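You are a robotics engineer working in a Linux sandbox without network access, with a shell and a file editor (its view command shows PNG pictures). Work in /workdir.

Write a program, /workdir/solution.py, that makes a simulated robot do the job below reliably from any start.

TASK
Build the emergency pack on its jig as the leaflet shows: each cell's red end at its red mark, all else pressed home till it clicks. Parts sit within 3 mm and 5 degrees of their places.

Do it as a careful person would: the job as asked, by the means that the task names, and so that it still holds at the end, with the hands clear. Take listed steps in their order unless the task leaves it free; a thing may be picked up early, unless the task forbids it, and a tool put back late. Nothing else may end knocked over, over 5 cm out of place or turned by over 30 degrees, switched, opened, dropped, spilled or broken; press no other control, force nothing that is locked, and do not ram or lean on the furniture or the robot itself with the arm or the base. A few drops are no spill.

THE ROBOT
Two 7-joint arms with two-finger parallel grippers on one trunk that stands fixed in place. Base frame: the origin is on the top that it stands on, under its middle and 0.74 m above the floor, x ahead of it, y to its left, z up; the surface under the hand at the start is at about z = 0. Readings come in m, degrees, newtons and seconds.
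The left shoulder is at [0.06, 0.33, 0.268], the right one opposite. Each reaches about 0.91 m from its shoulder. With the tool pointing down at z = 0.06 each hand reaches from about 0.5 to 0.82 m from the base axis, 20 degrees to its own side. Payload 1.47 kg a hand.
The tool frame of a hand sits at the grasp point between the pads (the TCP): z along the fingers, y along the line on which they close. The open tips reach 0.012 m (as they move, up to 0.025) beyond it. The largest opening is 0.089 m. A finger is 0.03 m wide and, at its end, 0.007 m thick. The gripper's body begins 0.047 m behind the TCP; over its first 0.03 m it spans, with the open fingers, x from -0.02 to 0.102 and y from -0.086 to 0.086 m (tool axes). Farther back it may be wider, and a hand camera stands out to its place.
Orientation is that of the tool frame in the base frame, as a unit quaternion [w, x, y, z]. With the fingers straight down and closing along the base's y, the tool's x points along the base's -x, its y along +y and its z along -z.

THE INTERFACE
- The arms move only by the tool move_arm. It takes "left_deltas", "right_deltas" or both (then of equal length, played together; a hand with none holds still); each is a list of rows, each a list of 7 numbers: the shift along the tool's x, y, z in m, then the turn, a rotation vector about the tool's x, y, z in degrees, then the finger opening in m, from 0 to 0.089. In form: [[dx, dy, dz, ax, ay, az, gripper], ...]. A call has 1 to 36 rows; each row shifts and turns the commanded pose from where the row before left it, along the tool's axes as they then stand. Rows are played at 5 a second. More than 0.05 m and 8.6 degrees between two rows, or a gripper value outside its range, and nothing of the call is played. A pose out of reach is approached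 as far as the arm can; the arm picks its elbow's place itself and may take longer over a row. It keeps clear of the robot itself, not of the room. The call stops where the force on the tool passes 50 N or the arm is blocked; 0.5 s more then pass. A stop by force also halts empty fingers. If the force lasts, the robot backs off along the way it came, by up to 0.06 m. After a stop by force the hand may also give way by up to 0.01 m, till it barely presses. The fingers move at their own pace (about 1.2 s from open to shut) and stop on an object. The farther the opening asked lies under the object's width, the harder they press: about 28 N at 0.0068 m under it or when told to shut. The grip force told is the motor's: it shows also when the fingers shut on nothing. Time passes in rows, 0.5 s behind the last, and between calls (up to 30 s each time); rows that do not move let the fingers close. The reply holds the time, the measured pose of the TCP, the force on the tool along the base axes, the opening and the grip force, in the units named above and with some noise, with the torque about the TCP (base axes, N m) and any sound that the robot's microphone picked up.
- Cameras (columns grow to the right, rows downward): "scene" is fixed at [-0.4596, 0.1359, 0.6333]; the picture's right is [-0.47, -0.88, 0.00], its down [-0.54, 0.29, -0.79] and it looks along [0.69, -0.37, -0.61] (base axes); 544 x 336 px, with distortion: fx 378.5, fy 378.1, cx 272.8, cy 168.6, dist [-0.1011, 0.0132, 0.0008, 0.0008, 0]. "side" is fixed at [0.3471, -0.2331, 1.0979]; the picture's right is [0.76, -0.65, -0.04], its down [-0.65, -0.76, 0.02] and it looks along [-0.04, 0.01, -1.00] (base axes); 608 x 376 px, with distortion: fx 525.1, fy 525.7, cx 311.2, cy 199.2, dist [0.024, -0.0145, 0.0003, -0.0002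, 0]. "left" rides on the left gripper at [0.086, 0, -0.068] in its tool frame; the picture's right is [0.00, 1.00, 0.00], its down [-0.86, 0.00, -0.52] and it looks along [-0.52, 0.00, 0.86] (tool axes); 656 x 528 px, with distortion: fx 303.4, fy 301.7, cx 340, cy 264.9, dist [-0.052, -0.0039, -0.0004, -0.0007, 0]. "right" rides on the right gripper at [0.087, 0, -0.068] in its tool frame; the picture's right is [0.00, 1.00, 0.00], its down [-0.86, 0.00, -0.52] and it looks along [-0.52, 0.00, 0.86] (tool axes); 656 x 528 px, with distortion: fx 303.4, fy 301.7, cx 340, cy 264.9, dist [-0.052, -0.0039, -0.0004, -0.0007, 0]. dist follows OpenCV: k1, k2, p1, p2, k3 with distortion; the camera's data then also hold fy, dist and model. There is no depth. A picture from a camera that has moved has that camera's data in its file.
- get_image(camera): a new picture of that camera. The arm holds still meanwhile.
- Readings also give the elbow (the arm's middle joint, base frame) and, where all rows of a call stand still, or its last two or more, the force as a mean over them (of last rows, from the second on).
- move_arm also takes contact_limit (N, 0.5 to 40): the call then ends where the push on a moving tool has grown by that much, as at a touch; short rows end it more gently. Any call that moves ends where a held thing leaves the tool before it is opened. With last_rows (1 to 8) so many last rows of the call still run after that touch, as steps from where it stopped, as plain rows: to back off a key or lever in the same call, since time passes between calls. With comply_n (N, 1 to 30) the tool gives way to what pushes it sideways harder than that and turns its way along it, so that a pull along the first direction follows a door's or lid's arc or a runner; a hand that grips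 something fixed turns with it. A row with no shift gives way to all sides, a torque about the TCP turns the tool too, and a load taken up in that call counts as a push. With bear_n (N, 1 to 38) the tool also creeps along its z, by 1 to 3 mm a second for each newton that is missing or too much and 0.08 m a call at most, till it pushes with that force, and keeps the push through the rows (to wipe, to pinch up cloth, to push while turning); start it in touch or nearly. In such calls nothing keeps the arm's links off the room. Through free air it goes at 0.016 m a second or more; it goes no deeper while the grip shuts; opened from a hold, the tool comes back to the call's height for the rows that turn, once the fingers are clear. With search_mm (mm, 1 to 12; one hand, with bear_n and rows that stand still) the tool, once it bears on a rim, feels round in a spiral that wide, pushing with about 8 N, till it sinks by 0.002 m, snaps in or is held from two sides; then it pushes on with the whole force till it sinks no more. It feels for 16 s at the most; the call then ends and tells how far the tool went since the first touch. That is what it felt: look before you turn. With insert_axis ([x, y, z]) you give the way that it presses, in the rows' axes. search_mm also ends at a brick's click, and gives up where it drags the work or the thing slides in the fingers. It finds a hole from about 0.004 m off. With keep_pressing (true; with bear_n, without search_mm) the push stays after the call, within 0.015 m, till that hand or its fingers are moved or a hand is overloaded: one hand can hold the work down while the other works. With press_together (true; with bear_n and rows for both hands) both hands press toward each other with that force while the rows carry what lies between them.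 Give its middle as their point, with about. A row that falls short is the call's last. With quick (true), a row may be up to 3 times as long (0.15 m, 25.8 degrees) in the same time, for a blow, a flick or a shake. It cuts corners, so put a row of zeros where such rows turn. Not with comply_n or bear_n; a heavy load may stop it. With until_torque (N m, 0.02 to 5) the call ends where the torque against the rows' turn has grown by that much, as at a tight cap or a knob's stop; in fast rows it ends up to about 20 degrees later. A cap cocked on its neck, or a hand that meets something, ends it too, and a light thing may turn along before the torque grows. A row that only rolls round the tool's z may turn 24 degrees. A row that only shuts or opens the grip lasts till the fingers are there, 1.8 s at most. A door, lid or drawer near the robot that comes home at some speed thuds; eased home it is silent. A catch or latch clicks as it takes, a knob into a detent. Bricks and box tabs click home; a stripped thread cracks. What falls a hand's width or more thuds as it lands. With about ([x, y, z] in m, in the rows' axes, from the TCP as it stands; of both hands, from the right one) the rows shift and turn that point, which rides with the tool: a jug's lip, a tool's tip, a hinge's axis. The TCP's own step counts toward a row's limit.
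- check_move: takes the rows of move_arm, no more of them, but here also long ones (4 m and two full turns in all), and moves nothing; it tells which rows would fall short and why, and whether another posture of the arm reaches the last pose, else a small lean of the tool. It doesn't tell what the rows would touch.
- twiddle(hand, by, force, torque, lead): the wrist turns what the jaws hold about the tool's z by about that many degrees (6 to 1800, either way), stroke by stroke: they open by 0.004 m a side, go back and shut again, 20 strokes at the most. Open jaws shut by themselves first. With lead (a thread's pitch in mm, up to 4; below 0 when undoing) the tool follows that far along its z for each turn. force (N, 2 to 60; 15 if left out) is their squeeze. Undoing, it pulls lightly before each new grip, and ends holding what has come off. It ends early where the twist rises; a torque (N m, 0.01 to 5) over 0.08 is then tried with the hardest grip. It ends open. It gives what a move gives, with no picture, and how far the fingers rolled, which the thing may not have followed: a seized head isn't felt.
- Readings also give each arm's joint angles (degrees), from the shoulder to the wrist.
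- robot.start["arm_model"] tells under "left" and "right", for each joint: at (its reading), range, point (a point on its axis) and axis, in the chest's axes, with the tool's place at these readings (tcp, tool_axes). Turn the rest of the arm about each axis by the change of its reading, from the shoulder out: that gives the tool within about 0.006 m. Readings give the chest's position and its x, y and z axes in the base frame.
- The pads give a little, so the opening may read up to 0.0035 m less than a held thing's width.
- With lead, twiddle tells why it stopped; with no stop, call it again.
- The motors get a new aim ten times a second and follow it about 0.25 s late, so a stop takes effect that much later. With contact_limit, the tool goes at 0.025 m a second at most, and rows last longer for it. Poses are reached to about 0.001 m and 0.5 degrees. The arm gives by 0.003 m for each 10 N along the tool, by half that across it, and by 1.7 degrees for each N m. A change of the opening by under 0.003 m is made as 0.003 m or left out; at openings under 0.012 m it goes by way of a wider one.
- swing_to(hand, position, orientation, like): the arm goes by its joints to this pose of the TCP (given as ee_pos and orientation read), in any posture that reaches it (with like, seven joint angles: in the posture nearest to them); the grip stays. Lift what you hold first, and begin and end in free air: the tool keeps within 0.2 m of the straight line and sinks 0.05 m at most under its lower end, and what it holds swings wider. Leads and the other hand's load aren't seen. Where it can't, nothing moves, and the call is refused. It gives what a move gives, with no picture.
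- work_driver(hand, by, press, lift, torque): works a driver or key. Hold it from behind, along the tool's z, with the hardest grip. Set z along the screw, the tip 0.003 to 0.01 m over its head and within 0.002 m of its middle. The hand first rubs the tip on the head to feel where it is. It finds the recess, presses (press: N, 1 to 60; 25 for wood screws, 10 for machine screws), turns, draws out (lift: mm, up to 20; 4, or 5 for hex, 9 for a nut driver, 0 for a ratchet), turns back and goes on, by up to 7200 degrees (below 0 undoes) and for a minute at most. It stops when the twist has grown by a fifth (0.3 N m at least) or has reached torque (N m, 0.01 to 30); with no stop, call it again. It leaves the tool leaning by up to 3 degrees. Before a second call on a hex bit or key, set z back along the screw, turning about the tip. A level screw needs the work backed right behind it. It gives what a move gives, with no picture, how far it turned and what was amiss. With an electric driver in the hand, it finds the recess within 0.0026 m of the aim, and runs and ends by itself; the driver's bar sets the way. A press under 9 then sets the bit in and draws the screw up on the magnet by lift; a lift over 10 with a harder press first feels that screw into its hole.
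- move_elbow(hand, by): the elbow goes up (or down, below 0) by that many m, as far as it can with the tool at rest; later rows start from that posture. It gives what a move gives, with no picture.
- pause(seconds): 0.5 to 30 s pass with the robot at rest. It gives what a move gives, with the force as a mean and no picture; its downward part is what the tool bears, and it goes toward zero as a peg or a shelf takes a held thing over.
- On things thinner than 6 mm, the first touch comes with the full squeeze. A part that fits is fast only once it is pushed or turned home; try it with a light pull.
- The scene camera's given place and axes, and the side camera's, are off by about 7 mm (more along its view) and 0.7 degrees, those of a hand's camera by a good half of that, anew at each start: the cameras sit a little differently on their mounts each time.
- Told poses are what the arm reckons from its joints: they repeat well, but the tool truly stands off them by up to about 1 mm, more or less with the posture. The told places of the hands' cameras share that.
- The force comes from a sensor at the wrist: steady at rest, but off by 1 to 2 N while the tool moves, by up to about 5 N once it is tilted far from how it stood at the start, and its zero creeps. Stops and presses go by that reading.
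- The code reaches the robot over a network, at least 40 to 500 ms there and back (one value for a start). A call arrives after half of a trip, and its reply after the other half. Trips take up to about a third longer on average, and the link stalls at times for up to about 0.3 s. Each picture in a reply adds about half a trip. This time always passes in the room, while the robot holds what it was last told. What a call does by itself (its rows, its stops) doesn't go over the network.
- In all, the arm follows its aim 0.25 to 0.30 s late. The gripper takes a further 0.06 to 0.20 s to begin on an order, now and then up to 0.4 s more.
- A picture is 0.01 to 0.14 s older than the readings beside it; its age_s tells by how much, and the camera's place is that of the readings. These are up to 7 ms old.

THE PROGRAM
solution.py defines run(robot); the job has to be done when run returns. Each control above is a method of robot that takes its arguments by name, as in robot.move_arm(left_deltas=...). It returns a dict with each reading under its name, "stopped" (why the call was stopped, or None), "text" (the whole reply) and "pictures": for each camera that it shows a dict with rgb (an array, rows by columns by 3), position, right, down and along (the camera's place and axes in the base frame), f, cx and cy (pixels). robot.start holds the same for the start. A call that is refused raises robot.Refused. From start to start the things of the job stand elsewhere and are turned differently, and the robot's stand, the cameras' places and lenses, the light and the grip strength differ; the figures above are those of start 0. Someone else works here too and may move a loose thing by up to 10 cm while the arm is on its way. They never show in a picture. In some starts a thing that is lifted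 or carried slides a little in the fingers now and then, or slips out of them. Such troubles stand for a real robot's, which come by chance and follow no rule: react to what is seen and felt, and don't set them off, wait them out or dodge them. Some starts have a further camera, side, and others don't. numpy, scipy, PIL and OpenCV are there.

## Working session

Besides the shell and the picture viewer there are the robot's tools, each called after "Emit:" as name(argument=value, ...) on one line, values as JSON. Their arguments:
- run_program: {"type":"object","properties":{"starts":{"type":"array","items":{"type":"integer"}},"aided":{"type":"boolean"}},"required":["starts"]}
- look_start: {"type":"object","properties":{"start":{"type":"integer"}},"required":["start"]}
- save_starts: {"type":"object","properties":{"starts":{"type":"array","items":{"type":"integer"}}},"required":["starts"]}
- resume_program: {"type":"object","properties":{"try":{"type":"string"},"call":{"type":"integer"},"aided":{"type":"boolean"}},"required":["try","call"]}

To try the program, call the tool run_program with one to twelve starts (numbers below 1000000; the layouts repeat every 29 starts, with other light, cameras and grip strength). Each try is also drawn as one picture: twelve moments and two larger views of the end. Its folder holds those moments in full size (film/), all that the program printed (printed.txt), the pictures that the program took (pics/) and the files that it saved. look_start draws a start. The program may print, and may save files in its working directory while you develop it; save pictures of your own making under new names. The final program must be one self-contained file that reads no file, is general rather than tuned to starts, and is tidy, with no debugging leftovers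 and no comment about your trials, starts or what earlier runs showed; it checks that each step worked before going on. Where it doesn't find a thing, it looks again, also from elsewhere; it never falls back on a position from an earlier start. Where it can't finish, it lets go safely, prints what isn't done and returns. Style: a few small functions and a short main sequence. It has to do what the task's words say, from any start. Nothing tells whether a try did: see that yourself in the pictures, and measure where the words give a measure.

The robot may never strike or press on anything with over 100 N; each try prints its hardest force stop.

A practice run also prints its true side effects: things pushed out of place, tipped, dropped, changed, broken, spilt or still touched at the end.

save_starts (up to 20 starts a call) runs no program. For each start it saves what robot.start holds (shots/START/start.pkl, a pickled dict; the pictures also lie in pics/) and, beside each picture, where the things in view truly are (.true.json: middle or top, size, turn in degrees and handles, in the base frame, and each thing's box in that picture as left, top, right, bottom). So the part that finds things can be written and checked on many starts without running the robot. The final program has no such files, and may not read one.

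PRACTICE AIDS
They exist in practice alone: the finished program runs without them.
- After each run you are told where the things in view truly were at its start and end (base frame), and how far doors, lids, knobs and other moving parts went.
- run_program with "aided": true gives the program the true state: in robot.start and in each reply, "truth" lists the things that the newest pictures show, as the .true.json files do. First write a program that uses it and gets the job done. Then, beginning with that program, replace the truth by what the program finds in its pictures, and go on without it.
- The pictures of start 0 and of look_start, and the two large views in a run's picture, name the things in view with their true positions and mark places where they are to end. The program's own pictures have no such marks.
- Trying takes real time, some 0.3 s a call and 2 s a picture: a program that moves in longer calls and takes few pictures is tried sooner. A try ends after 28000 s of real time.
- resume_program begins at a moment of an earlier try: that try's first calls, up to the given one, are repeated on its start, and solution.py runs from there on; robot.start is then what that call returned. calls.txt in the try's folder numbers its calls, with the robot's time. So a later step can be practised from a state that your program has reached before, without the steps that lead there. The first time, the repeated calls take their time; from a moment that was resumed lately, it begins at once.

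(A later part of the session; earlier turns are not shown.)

```bash
cd /workdir; cat src/b3_parts.py src/b4_find.py
```

```text
# ---------------------------------------------------------------- the parts and their places

def resting(shape, *turns):
    """The poses in which a shape lies on the bench after these turns, its middle over the origin."""
    poses = [shift(*-moved(T, shape.middle)) @ T for T in turns]
    return [raised(T, -moved(T, shape.corners)[:, 2].min()) for T in poses]


class Kind:
    """A kind of thing. It is recognised by its mark colour, and looks the same after its twin turns.

    It is held over the point hold (x, y, lowest fingertip height), across width, with the camera facing along
    facing. It first meets its seat entry millimetres above it. socket is the size of the hole in its bottom.
    """

    def __init__(self, name, mark, pieces, hold=(0, 0, 0), facing=0, width=0, entry=0, twins=(0,), socket=None):
        self.name, self.mark, self.shape, self.socket = name, CODE[mark], Shape(*pieces), socket
        self.hold, self.facing, self.width, self.entry = np.multiply(hold, MM), facing, width * MM, entry * MM
        self.twins = [turn(z=angle) for angle in twins]
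        self.small = self.shape.size.max() < .025
        falls = [turn(x=90), turn(y=90), turn(x=180)] if self.small else []
        self.rests = resting(self.shape, turn(), *falls)


def brick(name, colour, size, socket, hold, facing, *marks):
    body = box(colour, about(0, size[0]), about(0, size[1]), (0, size[2]), .7)
    return Kind(name, colour, [body, *marks], hold, facing, size[0 if facing else 1], 4.7, (0, 180), socket)


def knob(name, colour, stem):
    pieces = [drum(colour, 0, 0, (7.9, 3), (7.9, 11.7), (5.8, 13.8)), drum(colour, 0, 0, (stem, 0), (stem, 3))]
    return Kind(name, colour, pieces, (0, 0, 4.5), 0, 16, 3, range(0, 360, 30))


def hood(colour, half, closed):
    """The walls of the lid and of the cover, closed at one end."""
    return [box(colour, (-half, half), (-28.9, 28.9), (27.5, 29.9)),
            box(colour, (closed * (half - 2.5), closed * half), (-28.9, 28.9), (0, 29.9)),
            *[box(colour, (-half, half), (side * 26.5, side * 28.9), (0, 29.9)) for side in (-1, 1)]]


BAYS = ((34.25, 1), (68.5, -1), (102.75, 1))
JIG = Kind('jig', 'grey', [patch('grey', (-159.5, 159.5), (-49.5, 49.5), 8.7),
                           *[drum('yellow', x, 10, (3, 10), (3, 16.2), (1.2, 19.6)) for x in (-135, 135)]])
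JIG.rests = [np.eye(4)]
LEAFLET = Kind('leaflet', 'grey', [patch('white', (-210, 210), (0, 326), 0)])
LEAN = turn(x=54)
CASE = Kind('case', 'red', [
    box('white', (-128, 128), (-29, 29), (0, 3)), box('white', (-142, 142), (1, 19), (0, 2.9)),
    *[box('white', (-125, 125), (23 * side, 26 * side), (1, 10.7)) for side in (-1, 1)],
    *[box('white', (122 * side, 125 * side), (-26, 26), (1, 10.7)) for side in (-1, 1)],
    *[box('white', about(x + side, 2.5), (-16, 16), (1, 16)) for x, _ in BAYS for side in (-13.25, 13.25)],
    *[patch('red', about(x, 16), about(14.8 * side, 10.2), 3) for x, side in BAYS]], (5, 0, 5), 0, 52, 9.6)
BOARD = Kind('board', 'yellow', [
    box('olive', (-53, 53), (-22, 22), (0, 1.6)),
    patch('orange', about(-42, 15.3), about(11.2, 20.4), 1.6), box('black', about(-42, 5.6), about(11.2, 11), (1, 6.2)),
    patch('lime', about(-42, 15.3), about(-11.2, 20.4), 1.6), box('black', about(-42, 5.6), about(-11.2, 8), (1, 6.2)),
    patch('blue', about(-5, 18.2), about(10.5, 18.4), 1.6), box('black', about(-5, 9.6), about(10.5, 8.3), (1, 6.2)),
    patch('red', about(-5, 20.2), about(-13, 13.1), 1.6), box('black', about(-5, 11), about(-13, 3.9), (1, 6.2)),
    *[box('yellow', (20, 38), (2.5 * side, 10 * side), (1.6, 18.5), .8) for side in (-1, 1)],
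    box('black', (19.8, 38.2), (-3.45, 3.45), (1.6, 18.8)),
    *[drum('black', 46, y, (3.7, 1.6), (3.7, 10.4)) for y in (-4, -14)]], (25, 0, 8), 0, 20, 6.5)
FUSE = brick('fuse', 'red', (19, 11, 16), (11.5, 4.5), (0, 0, 6), 0, patch('white', (-6, 6), (-2.5, 2.5), 16))
RELAY = brick('relay', 'blue', (17, 16, 16.7), (10, 9), (0, 2, 6), 90, patch('white', (-5.5, 5.5), (-4, 4), 16.7))
GREEN = brick('green terminal', 'lime', (13, 16, 16), (6, 8.5), (0, 2, 6), 90)
ORANGE = brick('orange terminal', 'orange', (13, 19, 16), (6, 11.5), (0, 4, 6), 90)
CORD = brick('cord grip', 'black', (12, 18, 17), (6, 10), (0, 4, 9), 90)
CELL = Kind('cell', 'yellow', [(colour, points[:, [1, 2, 0]] + (0, 0, 11.5)) for colour, points in (
    drum('yellow', 0, 0, (10.2, -21.2), (11.45, -20), (11.45, 11)), spot('grey', 0, 0, 5, 21.2),
    drum('red', 0, 0, (11.45, 11), (11.45, 20), (10.2, 21.2)))], (0, 0, 9), 0, 43, 13)
CELL.twins = [shift(z=.0115) @ turn(y=angle) @ shift(z=-.0115) for angle in (0, -15, 15, -30, 30)]
CELL.rests = [raised(CELL.rests[0], 3.5 * MM), CELL.rests[0]]
LID = Kind('lid', 'green', [*hood('white', 96, 1), patch('green', (-10, 90), (-23, 23), 29.9),
                            *[spot(colour, x, 0, 10.5, 29.9) for colour, x in (('red', -70), ('green', -35))],
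                            *[spot('white', x, 0, 8.3, 29.95) for x in (-70, -35)]], (5, 0, 10), 0, 58, 7.7)
COVER = Kind('cover', 'yellow', [*hood('grey', 30, -1), ('yellow', np.array([
    (x, y, z) for x, y in ((-14.1, -11.9), (14.1, -11.9), (0, 13.8)) for z in (29.9, 29.95)]))], (0, 0, 10), 0, 58, 7.7)
LENS, BUTTON = knob('lens', 'green', 3.5), knob('button', 'red', 4.5)


Step = collections.namedtuple('Step', 'kind parent seat')


def step(kind, parent, x, y, z, yaw=0):
    return Step(kind, parent, shift(x * MM, y * MM, z * MM) @ turn(z=yaw))


# The leaflet's steps: each part, what it goes on, and where. On the jig, x runs from the terminals to the cells.
STEPS = [step(CASE, JIG, 0, 0, 10), step(BOARD, CASE, -42, 0, 6),
         step(FUSE, BOARD, -5, -13, 1.6), step(RELAY, BOARD, -5, 10.5, 1.6),
         step(GREEN, BOARD, -42, -11.2, 1.6, 180), step(ORANGE, BOARD, -42, 11.2, 1.6),
         step(CORD, CASE, -111, -11.75, 3, 180), step(CORD, CASE, -111, 11.75, 3),
         *[step(CELL, CASE, x, 0, 3, 90 - 90 * side) for x, side in BAYS],
         step(LID, CASE, 32, 0, 3), step(COVER, CASE, -98, 0, 3),
         step(LENS, LID, -35, 0, 27), step(BUTTON, LID, -70, 0, 27)]
KINDS = sorted({step.kind.name: step.kind for step in STEPS}.values(), key=lambda kind: -kind.shape.size.max())


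class Thing:
    """A thing where it was last seen, from how far, and how well it matched."""

    def __init__(self, kind, pose, distance=0., score=1.):
        self.kind, self.pose, self.distance, self.score, self.sure = kind, pose, distance, score, False

    @property
    def middle(self):
        return moved(self.pose, self.kind.shape.middle)

    @property
    def upright(self):
        return self.pose[2, 2] > .8

    @property
    def merit(self):
        return self.score - self.distance + .3 * self.sure + .3 * (not self.kind.small)

    def block(self):
        return block(self.pose @ shift(*self.kind.shape.middle), self.kind.shape.size / 2)


# ---------------------------------------------------------------- finding things in a picture

LIKENESS = .75 * (FAMILY[:, None] == FAMILY) + .25 * np.eye(len(COLOURS))
LIKENESS[CODE['white'], CODE['grey']] = 1
LIKENESS[[CODE['grey'], CODE['white'], CODE['black']], [CODE['black'], CODE['black'], CODE['grey']]] = .5
LIKENESS[:, CODE['hidden']] = .45


def agreement(picture, kind, poses):
    """How well the colours on and around a thing at each of the poses agree with the picture, from 0 to 1."""
    shape, local = kind.shape, inverse(picture.camera) @ np.reshape(poses, (-1, 4, 4))
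    points, areas, colours = shape.skin
    ring = shape.frame(2.5 * MM + .015 * shape.size.max())
    R, t = local[:, :3, :3], local[:, None, :3, 3]
    seen = picture.colour_at(picture.pixels(np.r_[points, ring] @ R.transpose(0, 2, 1) + t))
    eye = -t @ R
    weight = np.maximum(((eye - points) * areas).sum(2), 0)
    groups = colours[:, None] == np.unique(colours)
    shares = weight @ groups + 1e-9
    matches = (weight * LIKENESS[colours, seen[:, :len(points)]]) @ groups / shares
    shares = np.sqrt(shares / shares.sum(1, keepdims=True))
    around = np.full(len(COLOURS), .1)
    around[[CODE[name] for name in ('bench', 'wall', 'hidden', 'black')]] = 1, .7, .6, .5
    around[FAMILY == FAMILY[kind.mark]] = 0
    free = ~crosses(eye, ring - eye, shape.low - MM, shape.high + MM)
    clear = (free * around[seen[:, len(points):]]).sum(1) / (free.sum(1) + 1e-9)
    return np.exp((shares * np.log(matches + .03)).sum(1) / shares.sum(1)) * clear


def planar(x, y, yaw):
    """Poses along the bench, for many places at once."""
    x, y, yaw = np.broadcast_arrays(x, y, np.radians(yaw))
    T = np.tile(np.eye(4), (yaw.size, 1, 1))
    T[:, 0, 3], T[:, 1, 3], T[:, 1, 0], T[:, 0, 0] = x.ravel(), y.ravel(), np.sin(yaw).ravel(), np.cos(yaw).ravel()
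    T[:, 0, 1], T[:, 1, 1] = -T[:, 1, 0], T[:, 0, 0]
    return T


def climb(rate, poses, spread, rounds=4):
    """The best pose near the given ones, by scattering ever closer around those that rate highest."""
    random = np.random.default_rng(0)
    for narrowing in .6 ** np.arange(rounds):
        best = np.repeat(poses[np.argsort(-rate(poses))[:4]], 12, 0)
        steps = random.normal(0, narrowing, (3, len(best))) * (np.arange(len(best)) % 12 > 0)
        poses = best @ planar(steps[0] * spread, steps[1] * spread / 2, steps[2] * 6)
    rates = rate(poses)
    return poses[rates.argmax()], rates.max()


def match(picture, kind, rest, pixel):
    """The thing of this kind that agrees best with the picture, given that a mark of it shows at the pixel."""
    shape, poses = kind.shape, []
    yaws = np.arange(0, 360, 15 if kind.small else 6)
    for hull in itertools.compress(shape.hulls[:1] if kind.small else shape.hulls, shape.colours == kind.mark):
        mark = moved(rest, hull.points.mean(0))
        poses.append(planar(*picture.ground(pixel, mark[2])[0, :2], yaws) @ shift(-mark[0], -mark[1]))
    pose, score = climb(lambda poses: agreement(picture, kind, poses @ rest), np.concatenate(poses),
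                        .08 * shape.size.max(), 2 if kind.small else 5)
    return Thing(kind, pose @ rest, np.linalg.norm(pose[:3, 3] - picture.eye), score)


def shows(picture, thing, pixel, margin=3 * MM):
    """Whether the pixel lies on a thing."""
    local, shape = inverse(thing.pose) @ picture.camera, thing.kind.shape
    return crosses(local[:3, 3], picture.rays(pixel)[0] @ local[:3, :3].T, shape.low - margin, shape.high + margin)


def candidates(picture, kind, taken):
    """The things of one kind that the patches of its mark colour may belong to, outside the things taken."""
    marked = max(hull.area for hull in itertools.compress(kind.shape.hulls, kind.shape.colours == kind.mark))
    for pixel, area in picture.blobs(FAMILY[kind.mark]):
        if .04 * marked < area < .7 * marked and not any(shows(picture, thing, pixel) for thing in taken):
            thing = max((match(picture, kind, rest, pixel) for rest in kind.rests[:3]), key=lambda t: t.score)
            if thing.score > .3 and not kind.small:
                thing.pose, support = settle(thing, [picture], (16, 8, 4, 2), (8, 8, 0, 0, 0, 8))
                thing.score = (agreement(picture, kind, thing.pose)[0] + support) / 2
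            if thing.score > .5:
                yield thing


def detect(picture, kinds, known):
    """The things of these kinds that a picture shows beside the known ones; the large ones are found first."""
    found = list(known)
    for small in (False, True):
        things = [thing for kind in kinds if kind.small == small for thing in candidates(picture, kind, found)]
        for thing in sorted(things, key=lambda thing: -thing.score):
            if not any(overlap(thing, other) for other in found):
                found.append(thing)
    return found[len(known):]


def overlap(a, b):
    """Whether two things would take up the same room."""
    return any((abs(moved(inverse(p.pose), q.middle) - p.kind.shape.middle) < p.kind.shape.size / 2 + 5 * MM).all()
               for p, q in ((a, b), (b, a)))


def socket_evidence(thing, picture):
    """Up to 1 where a picture shows the socket of a brick as expected, down to -1 where it should and does not."""
    if thing.kind.socket is None:
        return 0.
    sight = moved(inverse(thing.pose), picture.eye)
    facing = np.clip((-sight[2] / np.linalg.norm(sight) - .15) / .2, 0, 1)
    grid = np.array([(x, y, 0) for x in (-1, -.5, 0, .5, 1) for y in (-1, -.5, 0, .5, 1)])
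    hole, face = np.multiply((*thing.kind.socket, 0), MM / 2), thing.kind.shape.size / 2
    points = np.stack([grid * hole * .6, grid / np.maximum(abs(grid).max(1), .1)[:, None] * (hole + face) / 2])
    pixels = picture.project(moved(thing.pose, points))
    if (picture.colour_at(pixels) == CODE['hidden']).any():
        return 0.
    inner, rim = sample(picture.rgb, pixels).max(2).astype(float)
    return facing * np.clip((.84 - np.percentile(inner, 75) / (np.percentile(rim, 40) + 1)) / .1, -1, 1)


def identify(kinds, pictures, middle):
    """The ways in which a small thing near a point may lie, the likeliest first, without repeats."""
    first, guesses = pictures[0], []
    for kind in kinds:
        for rest in kind.rests:
            start = match(first, kind, rest, first.project(middle))
            for yaw in (0, 90, 180, 270):
                thing = Thing(kind, spun(start.pose, start.middle, yaw=yaw))
                if not any(alike(thing, other) for other in guesses):
                    thing.pose, support = settle(thing, pictures, (4, 2))
                    thing.score = support + np.mean([agreement(picture, kind, thing.pose) for picture in pictures])
                    evidence = [socket_evidence(thing, picture) for picture in pictures]
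                    thing.score += .3 * max(evidence, key=abs)
                    guesses.append(thing)
    guesses.sort(key=lambda thing: -thing.score)
    return [thing for i, thing in enumerate(guesses) if not any(alike(thing, other) for other in guesses[:i])]


def alike(a, b):
    return a.kind is b.kind and any(gap(a.pose @ twin, b.pose)[1] < 20 for twin in a.kind.twins)
```

```bash
cd /workdir; cat src/c_kin.py src/d_arm.py
```

```text
# ---------------------------------------------------------------- kinematics and clearance

class Chain:
    """The kinematics of one arm, for many postures at once."""

    def __init__(self, model, chest):
        self.at, self.limits = np.radians(model['at']), np.radians(model['range'])
        self.points = np.array(model['point']) + chest
        self.axes = np.array(model['axis']) / np.linalg.norm(model['axis'], axis=1)[:, None]
        self.skews = np.array([np.cross(np.eye(3), a) for a in self.axes])
        self.tcp = np.array(model['tcp']) + chest
        self.tool = Rotation.from_matrix(np.transpose(model['tool_axes'])).as_matrix()
        self.foot, self.sense = self.points[0, :2], np.sign(self.axes[0, 2])

    def forward(self, q):
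        """Tool poses, joint places and joint axes."""
        angles = np.atleast_2d(q) - self.at
        R, t, places, axes = np.eye(3), np.zeros((len(angles), 3)), [], []
        for a, point, axis, K in zip(angles.T[..., None, None], self.points, self.axes, self.skews):
            places.append(R @ point + t)
            R = R @ (np.eye(3) + np.sin(a) * K + (1 - np.cos(a)) * (K @ K))
            axes.append(R @ axis)
            t = places[-1] - R @ point
        T = np.tile(np.eye(4), (len(angles), 1, 1))
        T[:, :3, :3], T[:, :3, 3] = R @ self.tool, R @ self.tcp + t
        return T, np.stack(places, 1), np.stack(axes, 1)

    def plain_posture(self, T):
        """A first guess for each pose, with the elbow up."""
        azimuth = np.arctan2(*(T[:, :2, 3] - .25 * T[:, :2, 2] - self.foot).T[::-1])
        roll = (np.arctan2(-T[:, 0, 1], T[:, 1, 1]) - azimuth) % (2 * np.pi) - np.pi
        q = np.tile(np.radians([0, 10, 0, 120, 0, 50, 0]), (len(T), 1))
        q[:, 0], q[:, 6] = self.sense * azimuth, -self.sense * roll
        return q

    def solve(self, T, near=None):
        """Joint angles for the poses T, and which of them are reached."""
        T = np.reshape(T, (-1, 4, 4))
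        q = self.plain_posture(T) if near is None else np.zeros((len(T), 7)) + near
        for step in range(40 if near is None else 14):
            now, places, axes = self.forward(q)
            twist = Rotation.from_matrix(T[:, :3, :3] @ now[:, :3, :3].transpose(0, 2, 1)).as_rotvec()
            error = np.c_[T[:, :3, 3] - now[:, :3, 3], .2 * twist]
            J = np.concatenate([np.cross(axes, now[:, None, :3, 3] - places), .2 * axes], 2)
            weight, aim = np.zeros_like(q), np.clip(q, -2.5, 2.5)
            if near is None and step < 32:
                weight[:, 2], aim[:, 2], weight[:, 6] = 1e-5, 0, 1e-4 * (abs(q[:, 6]) > 2.5)
            H = J @ J.transpose(0, 2, 1) + np.eye(7) * (weight[:, None] + (1e-3 if step < 6 else 3e-5))
            dq = np.linalg.solve(H, J @ error[..., None] + (weight * (aim - q))[..., None])[..., 0]
            dq /= np.maximum(1, abs(dq).max(1) / .3)[:, None]
            q = np.clip(q + dq, self.limits[:, 0] + .05, self.limits[:, 1] - .05)
        return q, np.linalg.norm(error, axis=1) < 3e-4

    def strain(self, q):
        """How awkward postures are: a twisted elbow, and joints near their ends."""
        room = np.minimum(q - self.limits[:, 0], self.limits[:, 1] - q)
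        wanted = np.radians([20, 20, 20, 12, 20, 20, 40])
        return (np.maximum(0, 1 - room / wanted) ** 2).sum(1) * 3 + q[:, 2] ** 2 + np.maximum(0, .8 - q[:, 3]) * 2


def tip_reach(opening):
    """How far the fingertips stand beyond the TCP at an opening."""
    return np.sqrt(.05 ** 2 - (opening / 2 - .011) ** 2) - .0253


def hand_balls(opening):
    """The hand as balls (x, y, z, radius) in the tool frame."""
    half, tip = opening / 2 / MM, tip_reach(opening) / MM
    side = [(x, half + y, tip - z, 0) for x in (-15, -7.5, 0, 7.5, 15) for y in (0, 6.5) for z in (0, 9, 18, 28)]
    side += [(x, half + 11.5, tip - z, 0) for x in (-7, 7) for z in (7, 17, 27)]
    side += [(0, half + 9, tip - 46, 15), (0, half + 24, tip - 60, 14), (0, 41 + .72 * half, -42 - .55 * half, 15),
             (0, 30, -66, 28), (0, 22, -100, 34), (-44, 7, -90, 17), (-44, 7, -107, 17)]
    middle = [(0, 0, -66, 27), (0, 0, -135, 44), (0, 10, -170, 47), (0, 0, -215, 44), (0, 0, -255, 44),
              (95, 0, -81, 20), (72, 0, -99, 10), (52, 0, -112, 10)]
    return np.array(side + [(x, -y, z, r) for x, y, z, r in side] + middle) * MM


@functools.cache
def hand_kind(millimetres):
    """The hand as its camera sees it: the pads exactly, the rest generously."""
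    half, tip = millimetres / 2, tip_reach(millimetres * MM) / MM
    pad = [(x * side, half + y, tip - z) for side in (-1, 1) for y in (0, 6.5) for x, z in ((13, 0), (15, 2), (15, 39))]
    links = [(x * side, y, z) for side in (-1, 1) for x, y, z in (
        (9, half + 5, tip - 6), (9, half + 13, tip - 6), (17, half + 1, tip - 36), (17, half + 24, tip - 36),
        (17, half - 8, tip - 55), (22, 0, -50), (22, 62 + .72 * half, -45))]
    pieces = [(colour, np.multiply(points, (1, side, 1))) for colour, points in (('black', pad), ('hidden', links))
              for side in (-1, 1)]
    return Kind('hand', 'black', [box('hidden', (-30, 34), (-70, 70), (-130, -44)), *pieces])


def arm_balls(places):
    """The arm as balls, from its joint places: (postures, balls, 4)."""
    links = [(0, 2, (.5, .75, 1), .065), (3, 5, (0, .2, .4, .6, .8, 1), .065), (5, 6, (.5,), .05)]
    return np.stack([np.c_[places[:, a] + s * (places[:, b] - places[:, a]), np.full(len(places), r)]
                     for a, b, steps, r in links for s in steps], 1)


def block(T, half, rounding=0.):
    """An obstacle: a box of these half sizes at T, grown by a radius."""
    return inverse(T), np.array(half, float), rounding


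TOP = block(shift(z=-1), (5, 5, 1))


def clearance(balls, blocks):
    """The least distance between the balls of each posture and the obstacles."""
    least = np.full(len(balls), np.inf)
    for into, half, rounding in blocks:
        d = abs(moved(into, balls[..., :3].reshape(-1, 3))).reshape(len(balls), -1, 3) - half
        outside = np.maximum(d, 0)
        distance = np.sqrt((outside * outside).sum(2)) + np.minimum(d.max(2), 0)
        least = np.minimum(least, (distance - balls[..., 3]).min(1) - rounding)
    return least


def blocked(eye, rays, blocks):
    """Which unit rays from a point meet an obstacle."""
    met = np.zeros(len(rays), bool)
    for into, half, rounding in blocks:
        start = moved(into, eye)
        if half.any():
            met |= crosses(start, rays @ into[:3, :3].T, -half - rounding, half + rounding)
        else:
            met |= -rays @ start > np.sqrt(max(start @ start - rounding ** 2, 0))
    return met


def stand_blocks(feet):
    """The robot's fixed pieces: the camera pole and the feet of the arms."""
    blocks = [block(shift(z=.02), (0, 0, .02), .06), block(shift(-.02, 0, .098), (.08, .02, .004), .012),
              block(shift(-.065, 0, .41) @ turn(y=-12), (0, 0, .32), .022)]
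    for x, y in feet:
        blocks += [block(shift(x, y, 0), (0, 0, 0), .066), block(shift(x, y, .11), (0, 0, .11), .05),
                   block(shift(x - .07, y, .04), (.02, .015, .01), .01), block(shift(x, y, .28), (0, 0, .02), .1)]
    return blocks


# ---------------------------------------------------------------- the arms

OPEN = .089


class Arm:
    """One arm with its gripper and camera. While it holds a thing, held is that thing's pose in the tool frame."""

    def __init__(self, robot, name, bench):
        self.robot, self.name, self.bench = robot, name, bench
        self.chain = Chain(robot.start['arm_model'][name], np.array(robot.start['chest position']))
        self.opening, self.load, self.held, self.rest, self.correction = OPEN, None, None, None, np.eye(4)
        self.read(robot.start)
        self.aim = self.pose
        self.mount = inverse(self.pose) @ Picture(robot.start['pictures'][name]).told

    def read(self, reply):
        w, x, y, z = reply[self.name + '_orientation']
        self.pose = shift(*reply[self.name + '_ee_pos'])
        self.pose[:3, :3] = Rotation.from_quat([x, y, z, w]).as_matrix()
        self.q = np.radians(reply[self.name + '_joint angles'])
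        self.force, self.width = np.array(reply[self.name + '_ft_force']), reply[self.name + '_opening']
        return reply

    @property
    def other(self):
        return next(arm for arm in self.bench.arms if arm is not self)

    @property
    def parked(self):
        return abs(self.q - self.rest).max() < .3

    def picture(self):
        picture = Picture(self.robot.get_image(camera=self.name)['pictures'][self.name], self.correction)
        self.pose = picture.told @ inverse(self.mount)
        self.bench.dress(picture, self)
        log_picture(self, picture)  #dev
        return picture

    def balls(self, q, opening, points=np.zeros((0, 3))):
        """The hand, with further points in its frame, and the links as balls in the base frame, for each posture."""
        T, places, _ = self.chain.forward(q)
        hand = np.r_[hand_balls(opening), np.c_[points, np.zeros(len(points))]]
        centres = hand[:, :3] @ T[:, :3, :3].transpose(0, 2, 1) + T[:, None, :3, 3]
        hand = np.concatenate([centres, np.broadcast_to(hand[:, 3:], centres.shape[:2] + (1,))], 2)
        return hand, arm_balls(places)

    def blocks(self, q):
        """The arm in a posture as obstacles."""
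        balls = np.concatenate(self.balls(q, self.opening), 1)[0]
        return [block(shift(*ball[:3]), (0, 0, 0), ball[3] + .01) for ball in balls if ball[3] > .014]

    def room(self, q, blocks, opening, points=np.zeros((0, 3))):
        """The clearance of postures from the obstacles and from the arm's own upper part."""
        hand, links = self.balls(q, opening, points)
        own = np.linalg.norm(hand[:, :, None, :3] - links[:, None, :3, :3], axis=3) - hand[:, :, 3:] - .055
        return np.minimum(own.min((1, 2)), clearance(np.concatenate([hand, links[:, 2:]], 1), blocks))

    def costs(self, poses, opening, things, lift=0., margin=0.):
        """Postures this high over tool poses, and how awkward each pose is: infinitely, if it cannot be taken.

        After failures the costs are shuffled a little, so that the next attempt goes another way.
        """
        q, ok = self.chain.solve(poses)
        cost = np.full(len(q), np.inf)
        if ok.any():
            fixed = self.room(q[ok], self.bench.fixed + self.other.blocks(self.other.rest), opening)
            near = self.room(q[ok], [TOP] + [thing.block() for thing in things], opening)
            tight = np.maximum(0, 1 - fixed / .04) + .3 * np.maximum(0, 1 - near / .006)
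            cost[ok] = np.where((fixed > .008) & (near > margin), self.chain.strain(q[ok]) + tight, np.inf)
        ok = np.flatnonzero(cost < np.inf)
        if lift and len(ok):
            q[ok], reached = self.chain.solve(raised(np.asarray(poses)[ok], lift), q[ok])
            cost[ok[~reached]] = np.inf
        luck = np.random.default_rng(self.bench.failures).random(len(q)) * min(self.bench.failures, 3) / 2
        return q, cost + luck + .3 * self.parked

    def stations(self, ends):
        """Lists of postures by way of which a swing may go, the plainest first."""
        yield []
        poses = self.chain.forward(ends)[0]
        lifted = ends
        for rise in (.04, .1, .2):
            q, ok = self.chain.solve([raised(T, np.clip(rise + .1 - T[2, 3], 0, rise)) for T in poses], ends)
            q = np.where(ok[:, None], q, lifted)
            lifted = q if rise < .2 else lifted
            yield from ([q[0]], [q[1]], [q[0], q[1]])
        random = np.random.default_rng(0)
        for spread in np.linspace(0, 1, 60):
            shoulder, elbow = np.radians([-15, 125]) + spread * random.uniform(-.6, .6, 2)
            q = ends * [1, 0, 0, 0, 0, 0, 1] + [0, shoulder, 0, elbow, 0, np.pi - elbow - shoulder, 0]
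            q[:, 0] = np.clip(ends[:, 0] + ends[:, 2] + spread * random.uniform(-.7, .7, 2), -3, 3)
            middle = q[0] + random.uniform(.2, .8) * (q[1] - q[0])
            wind = [np.r_[middle[:6], end[6]] for end in ends]
            for via in ([q[0]], [q[1]], [middle], [q[0], q[1]], wind, [q[0], *wind, q[1]]):
                yield from (via, [lifted[0], *via, lifted[1]])

    def route(self, goal):
        """Postures that lead to the goal posture through free air, or None."""
        blocks = [TOP, *self.bench.fixed, *self.other.blocks(self.other.q), *[t.block() for t in self.bench.things]]
        points = moved(self.held, self.load.kind.shape.frame(count=7)) if self.load else np.zeros((0, 3))
        ends = np.array([self.q, goal])
        least = self.room(ends, blocks, self.opening, points) - .003

        @functools.cache
        def free(a, b):
            q = a + np.linspace(0, 1, int(abs(np.subtract(b, a)).max() / .07) + 2)[:, None] * np.subtract(b, a)
            wanted = np.minimum(.025, (least + .015 * abs(q[:, None] - ends).max(2)).min(1))
            return (self.room(q, blocks, self.opening, points) > wanted).all()

        for via in self.stations(ends):
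            path = [tuple(q) for q in (self.q, *via, goal)]
            if all(free(a, b) for a, b in zip(path, path[1:])):
                return np.array(path[1:])
        return None

    def swing(self, goal):
        """Goes by the joints to a posture, once the other arm is out of the way."""
        if goal is not self.rest:
            self.other.park()
        path = self.route(goal)
        if path is None:
            raise Trouble(f'the {self.name} arm has no free way')
        for station in path:
            for q in np.linspace(self.q, station, int(abs(station - self.q)[0] / 1.1) + 2)[1:]:
                if abs(q - self.q).max() > .002:
                    self.swing_once(q)

    def swing_once(self, q):
        T = self.chain.forward(q)[0][0]
        x, y, z, w = Rotation.from_matrix(T[:3, :3]).as_quat().tolist()
        try:
            reply = self.read(self.robot.swing_to(hand=self.name, position=T[:3, 3].tolist(), orientation=[w, x, y, z],
                                                  like=np.degrees(q).tolist()))
        except self.robot.Refused as refusal:
            raise Trouble(f'the {self.name} arm was refused: {refusal}')
        self.aim = self.pose if reply['stopped'] else T
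        log_swing(self, q, reply)  #dev
        if reply['stopped']:
            raise Trouble(f'the {self.name} arm was stopped: {reply["stopped"]}')

    def park(self):
        if not self.parked:
            self.swing(self.rest)

    def play(self, rows, **options):
        reply = self.read(self.robot.move_arm(**{self.name + '_deltas': rows}, **options))
        for row in rows:
            self.aim = self.aim @ shift(*row[:3]) @ turn(*row[3:6])
        log_move(self, rows, options, reply)  #dev
        if reply['stopped'] or 'bear_n' in options:
            self.aim = self.pose
        return reply

    def line(self, goal, step=.015, **options):
        """Goes straight to a pose, in rows of about this length."""
        far, angle = gap(self.aim, goal)
        count = min(36, int(max(far / step, angle / 4)) + 1)
        twist = rotation_vector(inverse(self.aim) @ goal) / count
        way = (goal[:3, 3] - self.aim[:3, 3]) / count
        return self.play([[*((self.aim @ turn(*twist * i))[:3, :3].T @ way).tolist(), *twist.tolist(), self.opening]
                          for i in range(count)], **options)

    def rise(self, height, **options):
        return self.line(raised(self.aim, height), **options)

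    def stay(self, rows=1, **options):
        return self.play([[0, 0, 0, 0, 0, 0, self.opening]] * rows, **options)

    def bear(self, force, rows=8, **options):
        """Presses straight down with a force, giving way sideways."""
        axis = -self.pose[2, :3]
        return self.play([[*(axis * .05 * MM).tolist(), 0, 0, 0, self.opening]] * rows, bear_n=force, comply_n=2,
                         insert_axis=axis.tolist(), **options)

    def grip(self, opening):
        if opening != self.opening:
            self.opening = float(opening)
            self.stay()
```

```bash
cd /workdir; cat src/e_bench.py src/f_plan.py
```

```text
# ---------------------------------------------------------------- the bench

BENCH = np.array([.64, .43])  # half sizes; the jig is in the middle, partitions stand beyond its +x and +y
SQUARE = .01


def viewpoints(target, distance, pitches):
    """Tool poses all round a target that have it in the free middle of the hand camera's picture."""
    aim = np.array([.0865, 0, -.068]) + distance * np.array([-.36, 0, .93])
    return np.array([shift(*target) @ down(yaw, pitch) @ shift(*-aim) for yaw in range(0, 360, 20) for pitch in pitches])


class Bench:
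    """What is known of the bench: the jig, the leaflet, the parts, and which squares have been seen, and seen bare."""

    def __init__(self, robot):
        self.robot, self.arms = robot, [Arm(robot, name, self) for name in ('left', 'right')]
        self.stand = stand_blocks([arm.chain.foot for arm in self.arms])
        self.jig = self.leaflet = None
        self.loose, self.seated, self.failures = [], [], 0
        self.grid = np.stack(np.meshgrid(*[np.arange(SQUARE / 2 - half, half, SQUARE) for half in BENCH], [0]), -1)[:, :, 0]
        self.seen, self.bare = np.zeros((2, *self.grid.shape[:2]), bool)

    @property
    def things(self):
        return [self.jig, *self.seated, *self.loose]

    @property
    def wanted(self):
        return [kind for kind in KINDS if any(kind is step.kind for step in STEPS[len(self.seated):])]

    def parent(self, step):
        return next(thing for thing in (self.jig, *self.seated) if thing.kind is step.parent)

    @property
    def squares(self):
        return moved(self.jig.pose, self.grid)

    @property
    def tall(self):
        """What stands up from the bench: the robot's stand and the leaflet with its prop."""
        if self.leaflet is None:
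            return self.stand
        sheet, foot = self.leaflet.pose, self.leaflet.pose @ inverse(LEAN)
        return self.stand + [block(sheet @ shift(0, .163, -.035), (.21, .163, .035), .008),
                             block(foot @ shift(0, .165, .09), (.21, .03, .09), .008)]

    @property
    def fixed(self):
        return self.tall + [block(self.jig.pose @ shift(x=BENCH[0] + 1), (1, 5, 5), .02),
                            block(self.jig.pose @ shift(y=BENCH[1] + 1), (5, 1, 5), .02)]

    def dress(self, picture, taker=None):
        """Tells a picture what is in view, and hides the robot, the leaflet and the room in it."""
        if taker:
            tool = inverse(taker.mount @ taker.correction)
            picture.riders = {Thing(hand_kind(round(taker.width / MM)), taker.pose): tool}
            if taker.load:
                picture.riders[taker.load] = tool @ taker.held
        picture.scene = [self.leaflet, self.jig, *self.seated] if self.leaflet else []
        blocks = [*self.tall]
        for arm in self.arms:
            links = arm.balls(arm.q, arm.opening)[1][0]
            blocks += [block(shift(*b[:3]), (0, 0, 0), b[3]) for b in links] if arm is taker else arm.blocks(arm.q)

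        def covered(rays):
            mask = blocked(picture.eye, rays, blocks) | (rays[:, 2] > -.1)
            for thing, local in picture.riders.items():
                mask |= thing.kind.shape.hit(local, rays @ picture.camera[:3, :3])[1] >= 0
            if self.leaflet:
                ground = picture.eye - rays * picture.eye[2] / np.minimum(rays[:, 2:], -.1)
                mask |= (abs(moved(inverse(self.jig.pose), ground)[:, :2]) > BENCH - .01).any(1)
            return mask

        picture.hide(covered)

    def find_jig(self):
        """Finds the jig, and the leaflet behind it, which tells the jig's ends apart."""
        shots = self.robot.start['pictures']
        for attempt in range(5):
            pictures = [Picture(data) for data in shots.values()]
            for name, picture in zip(shots, pictures):
                self.dress(picture, next((arm for arm in self.arms if arm.name == name), None))
            jigs = [jig for picture in pictures for jig in candidates(picture, JIG, []) if jig.score > .6]
            if jigs:
                self.jig = max(jigs, key=lambda jig: jig.score - .2 * jig.distance)
                if self.find_leaflet(pictures):
                    return
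            for arm in self.arms:
                arm.line(raised(arm.pose, .02) @ turn(z=-35 * np.sign(arm.q[6]) * arm.chain.sense), contact_limit=8)
            shots = {name: self.robot.get_image(camera=name)['pictures'][name] for name in shots}
        raise Trouble('the jig and the leaflet were not found')

    def find_leaflet(self, pictures):
        sheet = np.random.default_rng(0).uniform((-.26, -.05, 0), (.26, .376, 0), (400, 3))
        on_it = np.where((abs(sheet - LEAFLET.shape.middle) < LEAFLET.shape.size / 2)[:, :2].all(1), 1, -1)
        paper = np.zeros(len(COLOURS))
        paper[[CODE['grey'], CODE['bench'], CODE['wall']]] = .5, -1, -1

        def rate(poses):
            points = (poses @ LEAN)[:, None, :3, 3] + sheet @ (poses @ LEAN)[:, :3, :3].transpose(0, 2, 1)
            return sum(paper[picture.colour_at(picture.project(points))] @ on_it for picture in pictures) / len(sheet)

        behind = planar(*np.meshgrid(np.arange(-.2, .21, .03), np.arange(.05, .28, .025), (-8, 0, 8)))
        sides = [self.jig.pose, self.jig.pose @ turn(z=180)]
        (pose, score), side = max(((climb(rate, side @ behind, .02, 5), side) for side in sides), key=lambda s: s[0][1])
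        log('leaflet', score, [float(round(climb(rate, side @ behind, .02)[1], 2)) for side in sides])  #dev
        if score > .3:
            leaflet = Thing(LEAFLET, pose @ LEAN)
            leaflet.pose = settle(leaflet, pictures, (8, 5), (5, 5, 0, 0, 0, 2))[0]
            self.jig.pose, self.leaflet = side, leaflet
        return self.leaflet is not None

    def make_room(self):
        """Folds each arm into a posture, turned away from the work, in which it waits."""
        for arm in self.arms:
            q = np.tile(np.radians([0, -22, 0, 108, 0, 94, 0]), (67, 1))
            q[:, 0] = np.radians(np.arange(-165, 166, 5))
            hands = arm.chain.forward(q)[0][:, :2, 3]
            work, mate = (np.linalg.norm(hands - spot, axis=1) for spot in (self.jig.pose[:2, 3], arm.other.chain.foot))
            free = arm.room(q, self.fixed, OPEN) > .035
            sector = np.cumsum(~free)
            free &= sector == sector[np.argmin(work + ~free)]
            worth = np.minimum(work, .55) + np.minimum(mate, .8) - .05 * abs(q[:, 0] - q[work.argmin(), 0])
            arm.rest = q[np.argmax(worth + 9 * free)]
        with contextlib.suppress(Trouble):
            self.arms[1].park()
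        for arm in self.arms:
            arm.park()

    def look(self, target, distance, arms=None, pitches=(25, 0, -20), wish=lambda sights: 0):
        """Takes a hand camera to where it sees the target; wish is the cost of each direction from the target."""
        poses = np.concatenate([viewpoints(target, distance * farther, pitches) for farther in (1, 1.35)])
        sights = poses[:, :3, :3] @ self.arms[0].mount[:3, 3] + poses[:, :3, 3] - target
        lines = target + sights[:, None] * np.linspace(.1, 1, 10)[:, None]
        hidden = clearance(np.concatenate([lines, 0 * lines[..., :1]], 2), self.tall) < 0
        lengths = np.linalg.norm(sights, axis=1)
        options = []
        for arm in arms or self.arms:
            q, cost = arm.costs(poses, OPEN, self.things, margin=.01)
            cost += wish(sights / lengths[:, None]) + 3 * (lengths / distance - 1) + 9 * hidden
            cost += .12 * abs(q - arm.q).max(1)
            options += [(c, arm, posture) for c, posture in zip(cost, q) if c < 9]
        for _, arm, posture in sorted(options, key=lambda option: option[0])[:4]:
            arm.other.park()
            if arm.route(posture) is not None:
                arm.grip(OPEN)
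                arm.swing(posture)
                return arm, arm.picture()
        raise Trouble('no camera can get a view of the place')

    def calibrate(self):
        """Finds how the hand cameras sit on their mounts, and the jig's exact place, from views all round the jig."""
        views = []
        for index, arm in enumerate(self.arms):
            for along, way, pitch in ((-.09, 90, -10), (.09, 90, 20), (.03, 180, 0), (0, 270, 20), (-.03, 0, 10)):
                side = self.jig.pose[:3, :3] @ turn(z=way)[:3, 0]
                with contextlib.suppress(Trouble):
                    views.append((index, self.look(moved(self.jig.pose, (along, 0, 0)), .23, [arm], (pitch, 0, 35),
                                                   lambda sights: 2 - 4 * sights @ side)[1]))
        pictures = [picture for _, picture in views]
        self.jig.pose = settle(self.jig, pictures, (40, 30, 20), (20, 20, 0, 0, 0, 4))[0]

        def sights(x):
            return [inverse(picture.told @ nudge(x[6 + 6 * index:])) @ self.jig.pose @ nudge(x) for index, picture in views]

        x, support = adjust([(picture, self.jig) for picture in pictures], sights,
                            (5, 5, 0, 0, 0, 2, *2 * (4, 4, 4, .5, .5, .5)), (16, 10, 5, 3, 2))
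        log('calibrated', x, support)  #dev
        if support < .4:
            raise Trouble('the cameras could not be checked against the jig')
        self.jig.pose = self.jig.pose @ nudge(x)
        for index, picture in views:
            self.arms[index].correction = nudge(x[6 + 6 * index:])
            picture.camera = picture.told @ self.arms[index].correction
        pose, support = settle(self.leaflet, pictures, (30, 20, 10, 4), (15, 15, 0, 0, 0, 4))
        log('leaflet', inverse(self.leaflet.pose @ inverse(LEAN)) @ pose[:, 3] * 1e3, support)  #dev
        if support > .25:
            self.leaflet.pose = pose
        for picture in pictures:
            self.update(picture)

    def update(self, picture):
        """Takes in the loose parts that a picture shows, and forgets those that it shows to be gone."""
        squares = self.squares
        colours = picture.colour_at(picture.project(squares))
        near = np.linalg.norm(squares - picture.eye, axis=2) < .5
        self.seen |= near & (colours != CODE['hidden'])
        self.bare |= near & (colours == CODE['bench'])
        for thing in list(self.loose):
            colours = picture.colour_at(picture.project(moved(thing.pose, thing.kind.shape.skin[0])))
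            if np.mean(colours == CODE['bench']) > .7 and np.linalg.norm(thing.middle - picture.eye) < .4:
                self.loose.remove(thing)
        for thing in detect(picture, self.wanted, [self.jig, *self.seated]):
            rivals = [other for other in self.loose if overlap(thing, other)]
            if all(thing.merit > other.merit for other in rivals):
                self.loose = [other for other in self.loose if other not in rivals] + [thing]
        log_things(self)  #dev

    def explore(self, near):
        """Looks at a stretch of the bench near a point that has not been seen yet, if there is one."""
        squares = self.squares
        feet = np.min([np.linalg.norm(squares[..., :2] - arm.chain.foot, axis=2) for arm in self.arms], 0)
        under = clearance(np.c_[squares.reshape(-1, 3), np.zeros(feet.size)][:, None], self.tall).reshape(feet.shape)
        unseen = ~self.seen & (feet < .9) & (under > .015) & (abs(self.grid[..., :2]) < BENCH - .02).all(2)
        worth = cv2.blur(unseen.astype(float), (21, 21)) * unseen
        if worth.max() < .02:
            return False
        target = squares[np.unravel_index(np.argmax(worth * np.exp(-np.linalg.norm(squares - near, axis=2) / .15)), feet.shape)]
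        self.seen |= np.linalg.norm(squares - target, axis=2) < .04
        with contextlib.suppress(Trouble):
            self.update(self.look(target, .3, pitches=(10, -5, -20))[1])
        return True

    def openness(self, spots, points, thing):
        """How far the points, taken to each of the spots, stay from anything but bare bench and this thing."""
        squares = self.squares
        balls = np.c_[squares.reshape(-1, 3), np.zeros(self.bare.size)][:, None]
        free = self.bare | (np.linalg.norm(squares - thing.middle, axis=2) < .02)
        free &= clearance(balls, [t.block() for t in self.things if t is not thing]).reshape(free.shape) > .006
        distance = (cv2.distanceTransform(np.pad(free, 1).astype(np.uint8), cv2.DIST_L2, 5) - .5) * SQUARE
        local = inverse(self.jig.pose) @ spots
        places = points @ local[:, :2, :3].transpose(0, 2, 1) + local[:, None, :2, 3]
        return sample(distance, (places + BENCH) / SQUARE + .5).min(1)

    def suspects(self, kind):
        """The loose things that may be of a kind, the likeliest first; small ones are easily mistaken from afar."""
        return sorted((thing for thing in self.loose if thing.kind is kind or kind.small and thing.kind.small
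                       and not thing.sure and FAMILY[thing.kind.mark] == FAMILY[kind.mark]),
                      key=lambda thing: -thing.score - (thing.kind is kind) - thing.sure)

    def survey(self):
        """Looks over the bench until there is something for each step."""
        for _ in range(10):
            alikes = [(kind.small and FAMILY[kind.mark]) or kind.name for kind, _, _ in STEPS]
            found = [(t.kind.small and FAMILY[t.kind.mark]) or t.kind.name for t in self.loose if t.score > .65]
            if all(found.count(key) >= alikes.count(key) for key in alikes) or not self.explore(self.jig.middle):
                return

    def examine(self, thing):
        """Looks closely at a thing until it is clear what it is and how it lies; None if it is not there."""
        picture = self.look(thing.middle, .09 + .4 * thing.kind.shape.size.max(), pitches=(25, 5, -20),
                            wish=lambda sights: thing.kind.small * 5 * np.maximum(0, sights[:, 2] - .7))[1]
        self.loose.remove(thing)
        self.update(picture)
        near = [other for other in self.suspects(thing.kind) if np.linalg.norm(other.middle - thing.middle) < .02]
        if not near:
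            return None
        thing, pictures = near[0], [picture]
        if thing.kind.small:
            kinds = [kind for kind in self.wanted if kind.small and FAMILY[kind.mark] == FAMILY[thing.kind.mark]]
            while True:
                best, second, *_ = guesses = identify(kinds, pictures, thing.middle)
                log_guesses(guesses)  #dev
                if best.score > second.score + .15 or len(pictures) == 3:
                    break
                pictures.append(self.look(best.middle, .1, wish=lambda sights: 3 - 4 * np.max(
                    [-sights @ guess.pose[:3, 2] for guess in (best, second)], 0))[1])
            thing.kind, thing.pose = best.kind, best.pose
        thing.sure = True
        return thing

    def find(self, kind):
        """A loose part of a kind, freshly examined."""
        last, rounds = self.jig.middle, 0
        for _ in range(40):
            suspects = self.suspects(kind)
            if suspects:
                last, thing = suspects[0].middle, self.examine(suspects[0])
                if thing and thing.kind is kind:
                    return thing
            elif not rounds or not self.explore(last):
                if rounds == 2:
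                    break
                self.seen[:], rounds = False, rounds + 1
        raise Trouble(f'no {kind.name} was found')


# ---------------------------------------------------------------- planning how to take and put a part

LIFT = .036
SLACK = .012  # how much wider than a part the fingers are opened
TIP_FROM, TIP_TO = 15, -64  # the pitch of the hand in taking a part that lies on its side, and in standing it up

Plan = collections.namedtuple('Plan', 'cost arm pose grasp width goal')


def pinch(point, yaw, pitch, floor, width, back=0.):
    """The tool with its fingertips over a point, or back from it toward the camera, their lowest corner at floor."""
    tips = shift(point[0], point[1], floor + .0143 * abs(np.sin(np.radians(pitch)))) @ turn(z=yaw) @ shift(x=-back)
    return tips @ down(0, pitch) @ shift(z=-tip_reach(width))


def span(thing, yaw):
    """How wide a thing is for fingers whose camera faces along yaw."""
    return np.ptp(moved(turn(z=-yaw) @ thing.pose, thing.kind.shape.corners)[:, 1])


def best_grasps(bench, thing, tools, width, extra=0., twins=(np.eye(4),)):
    """For each arm that can take a thing with one of these tool poses, given for each of its twins, the best way."""
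    others = [other for other in bench.things if other is not thing]
    for arm in bench.arms:
        cost = arm.costs(tools, width + SLACK, others, LIFT)[1] + (extra(arm) if callable(extra) else extra)
        if cost.min() < np.inf:
            pose = thing.pose @ twins[cost.argmin() * len(twins) // len(tools)]
            yield Plan(cost.min(), arm, pose, inverse(pose) @ tools[cost.argmin()], width, None)


def seating_plans(bench, thing, seat):
    """Ways to take an upright thing so that the same hold brings it into its seat."""
    kind, pitches = thing.kind, np.array([0, 0, -12, -12, 12, 12])
    grasps = np.array([pinch(kind.hold, kind.facing + 180 * (i % 2), pitch, kind.hold[2], kind.width)
                       for i, pitch in enumerate(pitches)])

    def at_seat(arm):
        cost = arm.costs(seat @ grasps, kind.width + SLACK, [], LIFT)[1] + abs(pitches) / 8
        return np.tile(cost, len(kind.twins))

    tools = np.concatenate([thing.pose @ twin @ grasps for twin in kind.twins])
    return best_grasps(bench, thing, tools, kind.width, at_seat, kind.twins)


def tipping_plans(bench, thing):
    """Ways to take a small thing by the corners of the pads, so that a quarter turn brings its top further up."""
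    top = thing.pose[:3, 2]
    for way in [top] if abs(top[2]) < .7 else [side * thing.pose[:3, axis] for axis in (0, 1) for side in (-1, 1)]:
        yaw = heading(-way)
        back = .0165 - span(thing, yaw + 90) / 2
        tools = [pinch(thing.middle, yaw, TIP_FROM, 1.3 * MM, span(thing, yaw), back)]
        yield from best_grasps(bench, thing, tools, span(thing, yaw))


def moving_plans(bench, thing):
    """Ways to take a thing just to put it elsewhere."""
    kind, pitches = thing.kind, np.array([0, -12, 12, -22, 22, -30, 30, -38])
    level = thing.pose[:3, np.argmin(abs(thing.pose[2, :2]) + (0, -.5))]
    for yaw in heading(level) - 90 + np.arange(0, 360, 90 if kind.small else 180):
        width = span(thing, yaw) if kind.small else kind.width
        point = (*thing.middle[:2], 1.5 * MM) if kind.small else moved(thing.pose, kind.hold)
        tools = [pinch(point, yaw, pitch, point[2], width, -np.clip(.3 * pitch, -8, 8) * MM) for pitch in pitches]
        yield from best_grasps(bench, thing, tools, width, abs(pitches) / 30)


def next_plans(bench, thing, seat):
    return sorted(seating_plans(bench, thing, seat) if thing.upright else tipping_plans(bench, thing),
                  key=lambda plan: plan.cost)


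def with_goal(bench, thing, seat, plan, tipping):
    """The plan with a free spot to put the thing on from which the next step works, or None."""
    tool = thing.pose @ plan.grasp
    pitch = TIP_TO - TIP_FROM if tipping else 0
    posed = resting(thing.kind.shape, tool @ turn(y=-pitch) @ inverse(plan.grasp))[0]
    ended = resting(thing.kind.shape, tool @ turn(y=90 * tipping) @ inverse(plan.grasp))[0]
    others = [other for other in bench.things if other is not thing]
    hand = hand_balls(plan.width + SLACK)
    hand = moved(posed @ plan.grasp, hand[moved(posed @ plan.grasp, hand[:, :3])[:, 2] - hand[:, 3] < .035, :3])
    random, squares = np.random.default_rng(bench.failures), bench.squares.reshape(-1, 3)
    squares = squares[abs(np.linalg.norm(squares[:, :2] - plan.arm.chain.foot, axis=1) - .48) < .24]
    spots = planar(*squares[random.integers(len(squares), size=3000), :2].T, random.uniform(0, 360, 3000))
    room = np.minimum(bench.openness(spots, moved(posed, thing.kind.shape.frame()), thing) - .02,
                      bench.openness(spots, hand, thing) - .012)
    detour = sum(np.linalg.norm(spots[:, :3, 3] - end, axis=1) for end in (thing.middle, bench.jig.middle))
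    keep = np.flatnonzero(room > 0)[np.argsort((detour + .4 * random.random(len(spots)))[room > 0])[:150]]
    if not len(keep):
        return None
    cost = plan.arm.costs(spots[keep] @ posed @ plan.grasp, plan.width + SLACK, others, LIFT)[1]
    cost += 1.5 * detour[keep] + np.maximum(0, 1 - room[keep] / .03)
    plans = []
    for i in np.argsort(cost)[:12]:
        if cost[i] < np.inf and not (plans and cost[i] > min(plan.cost for plan in plans) - .5):
            then = [step.cost for step in next_plans(bench, Thing(thing.kind, spots[keep[i]] @ ended), seat)]
            plans += [plan._replace(cost=cost[i] + c, goal=spots[keep[i]] @ posed) for c in then[:1]]
    return min(plans, key=lambda plan: plan.cost, default=None)


def choose_plan(bench, thing, seat):
    """How to go on with a thing: to its seat (then the goal is None), upright, or to a better place."""
    direct = next_plans(bench, thing, seat)
    options = [(plan, not thing.upright) for plan in direct if plan.cost < 3.5]
    if thing.upright and options:
        return direct[0]
    options += [(plan, False) for plan in sorted(moving_plans(bench, thing), key=lambda plan: plan.cost)[:4]
                if not direct or plan.cost < direct[0].cost - 1 or direct[0].cost < 3.5]
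    options += [(plan, True) for plan in direct if not thing.upright and plan.cost >= 3.5]
    for plan, tipping in options:
        plan = with_goal(bench, thing, seat, plan, tipping)
        if plan:
            return plan
    if thing.upright and direct:
        return direct[0]
    bench.explore(bench.jig.middle)
    raise Trouble(f'no way was found to take the {thing.kind.name}')
```

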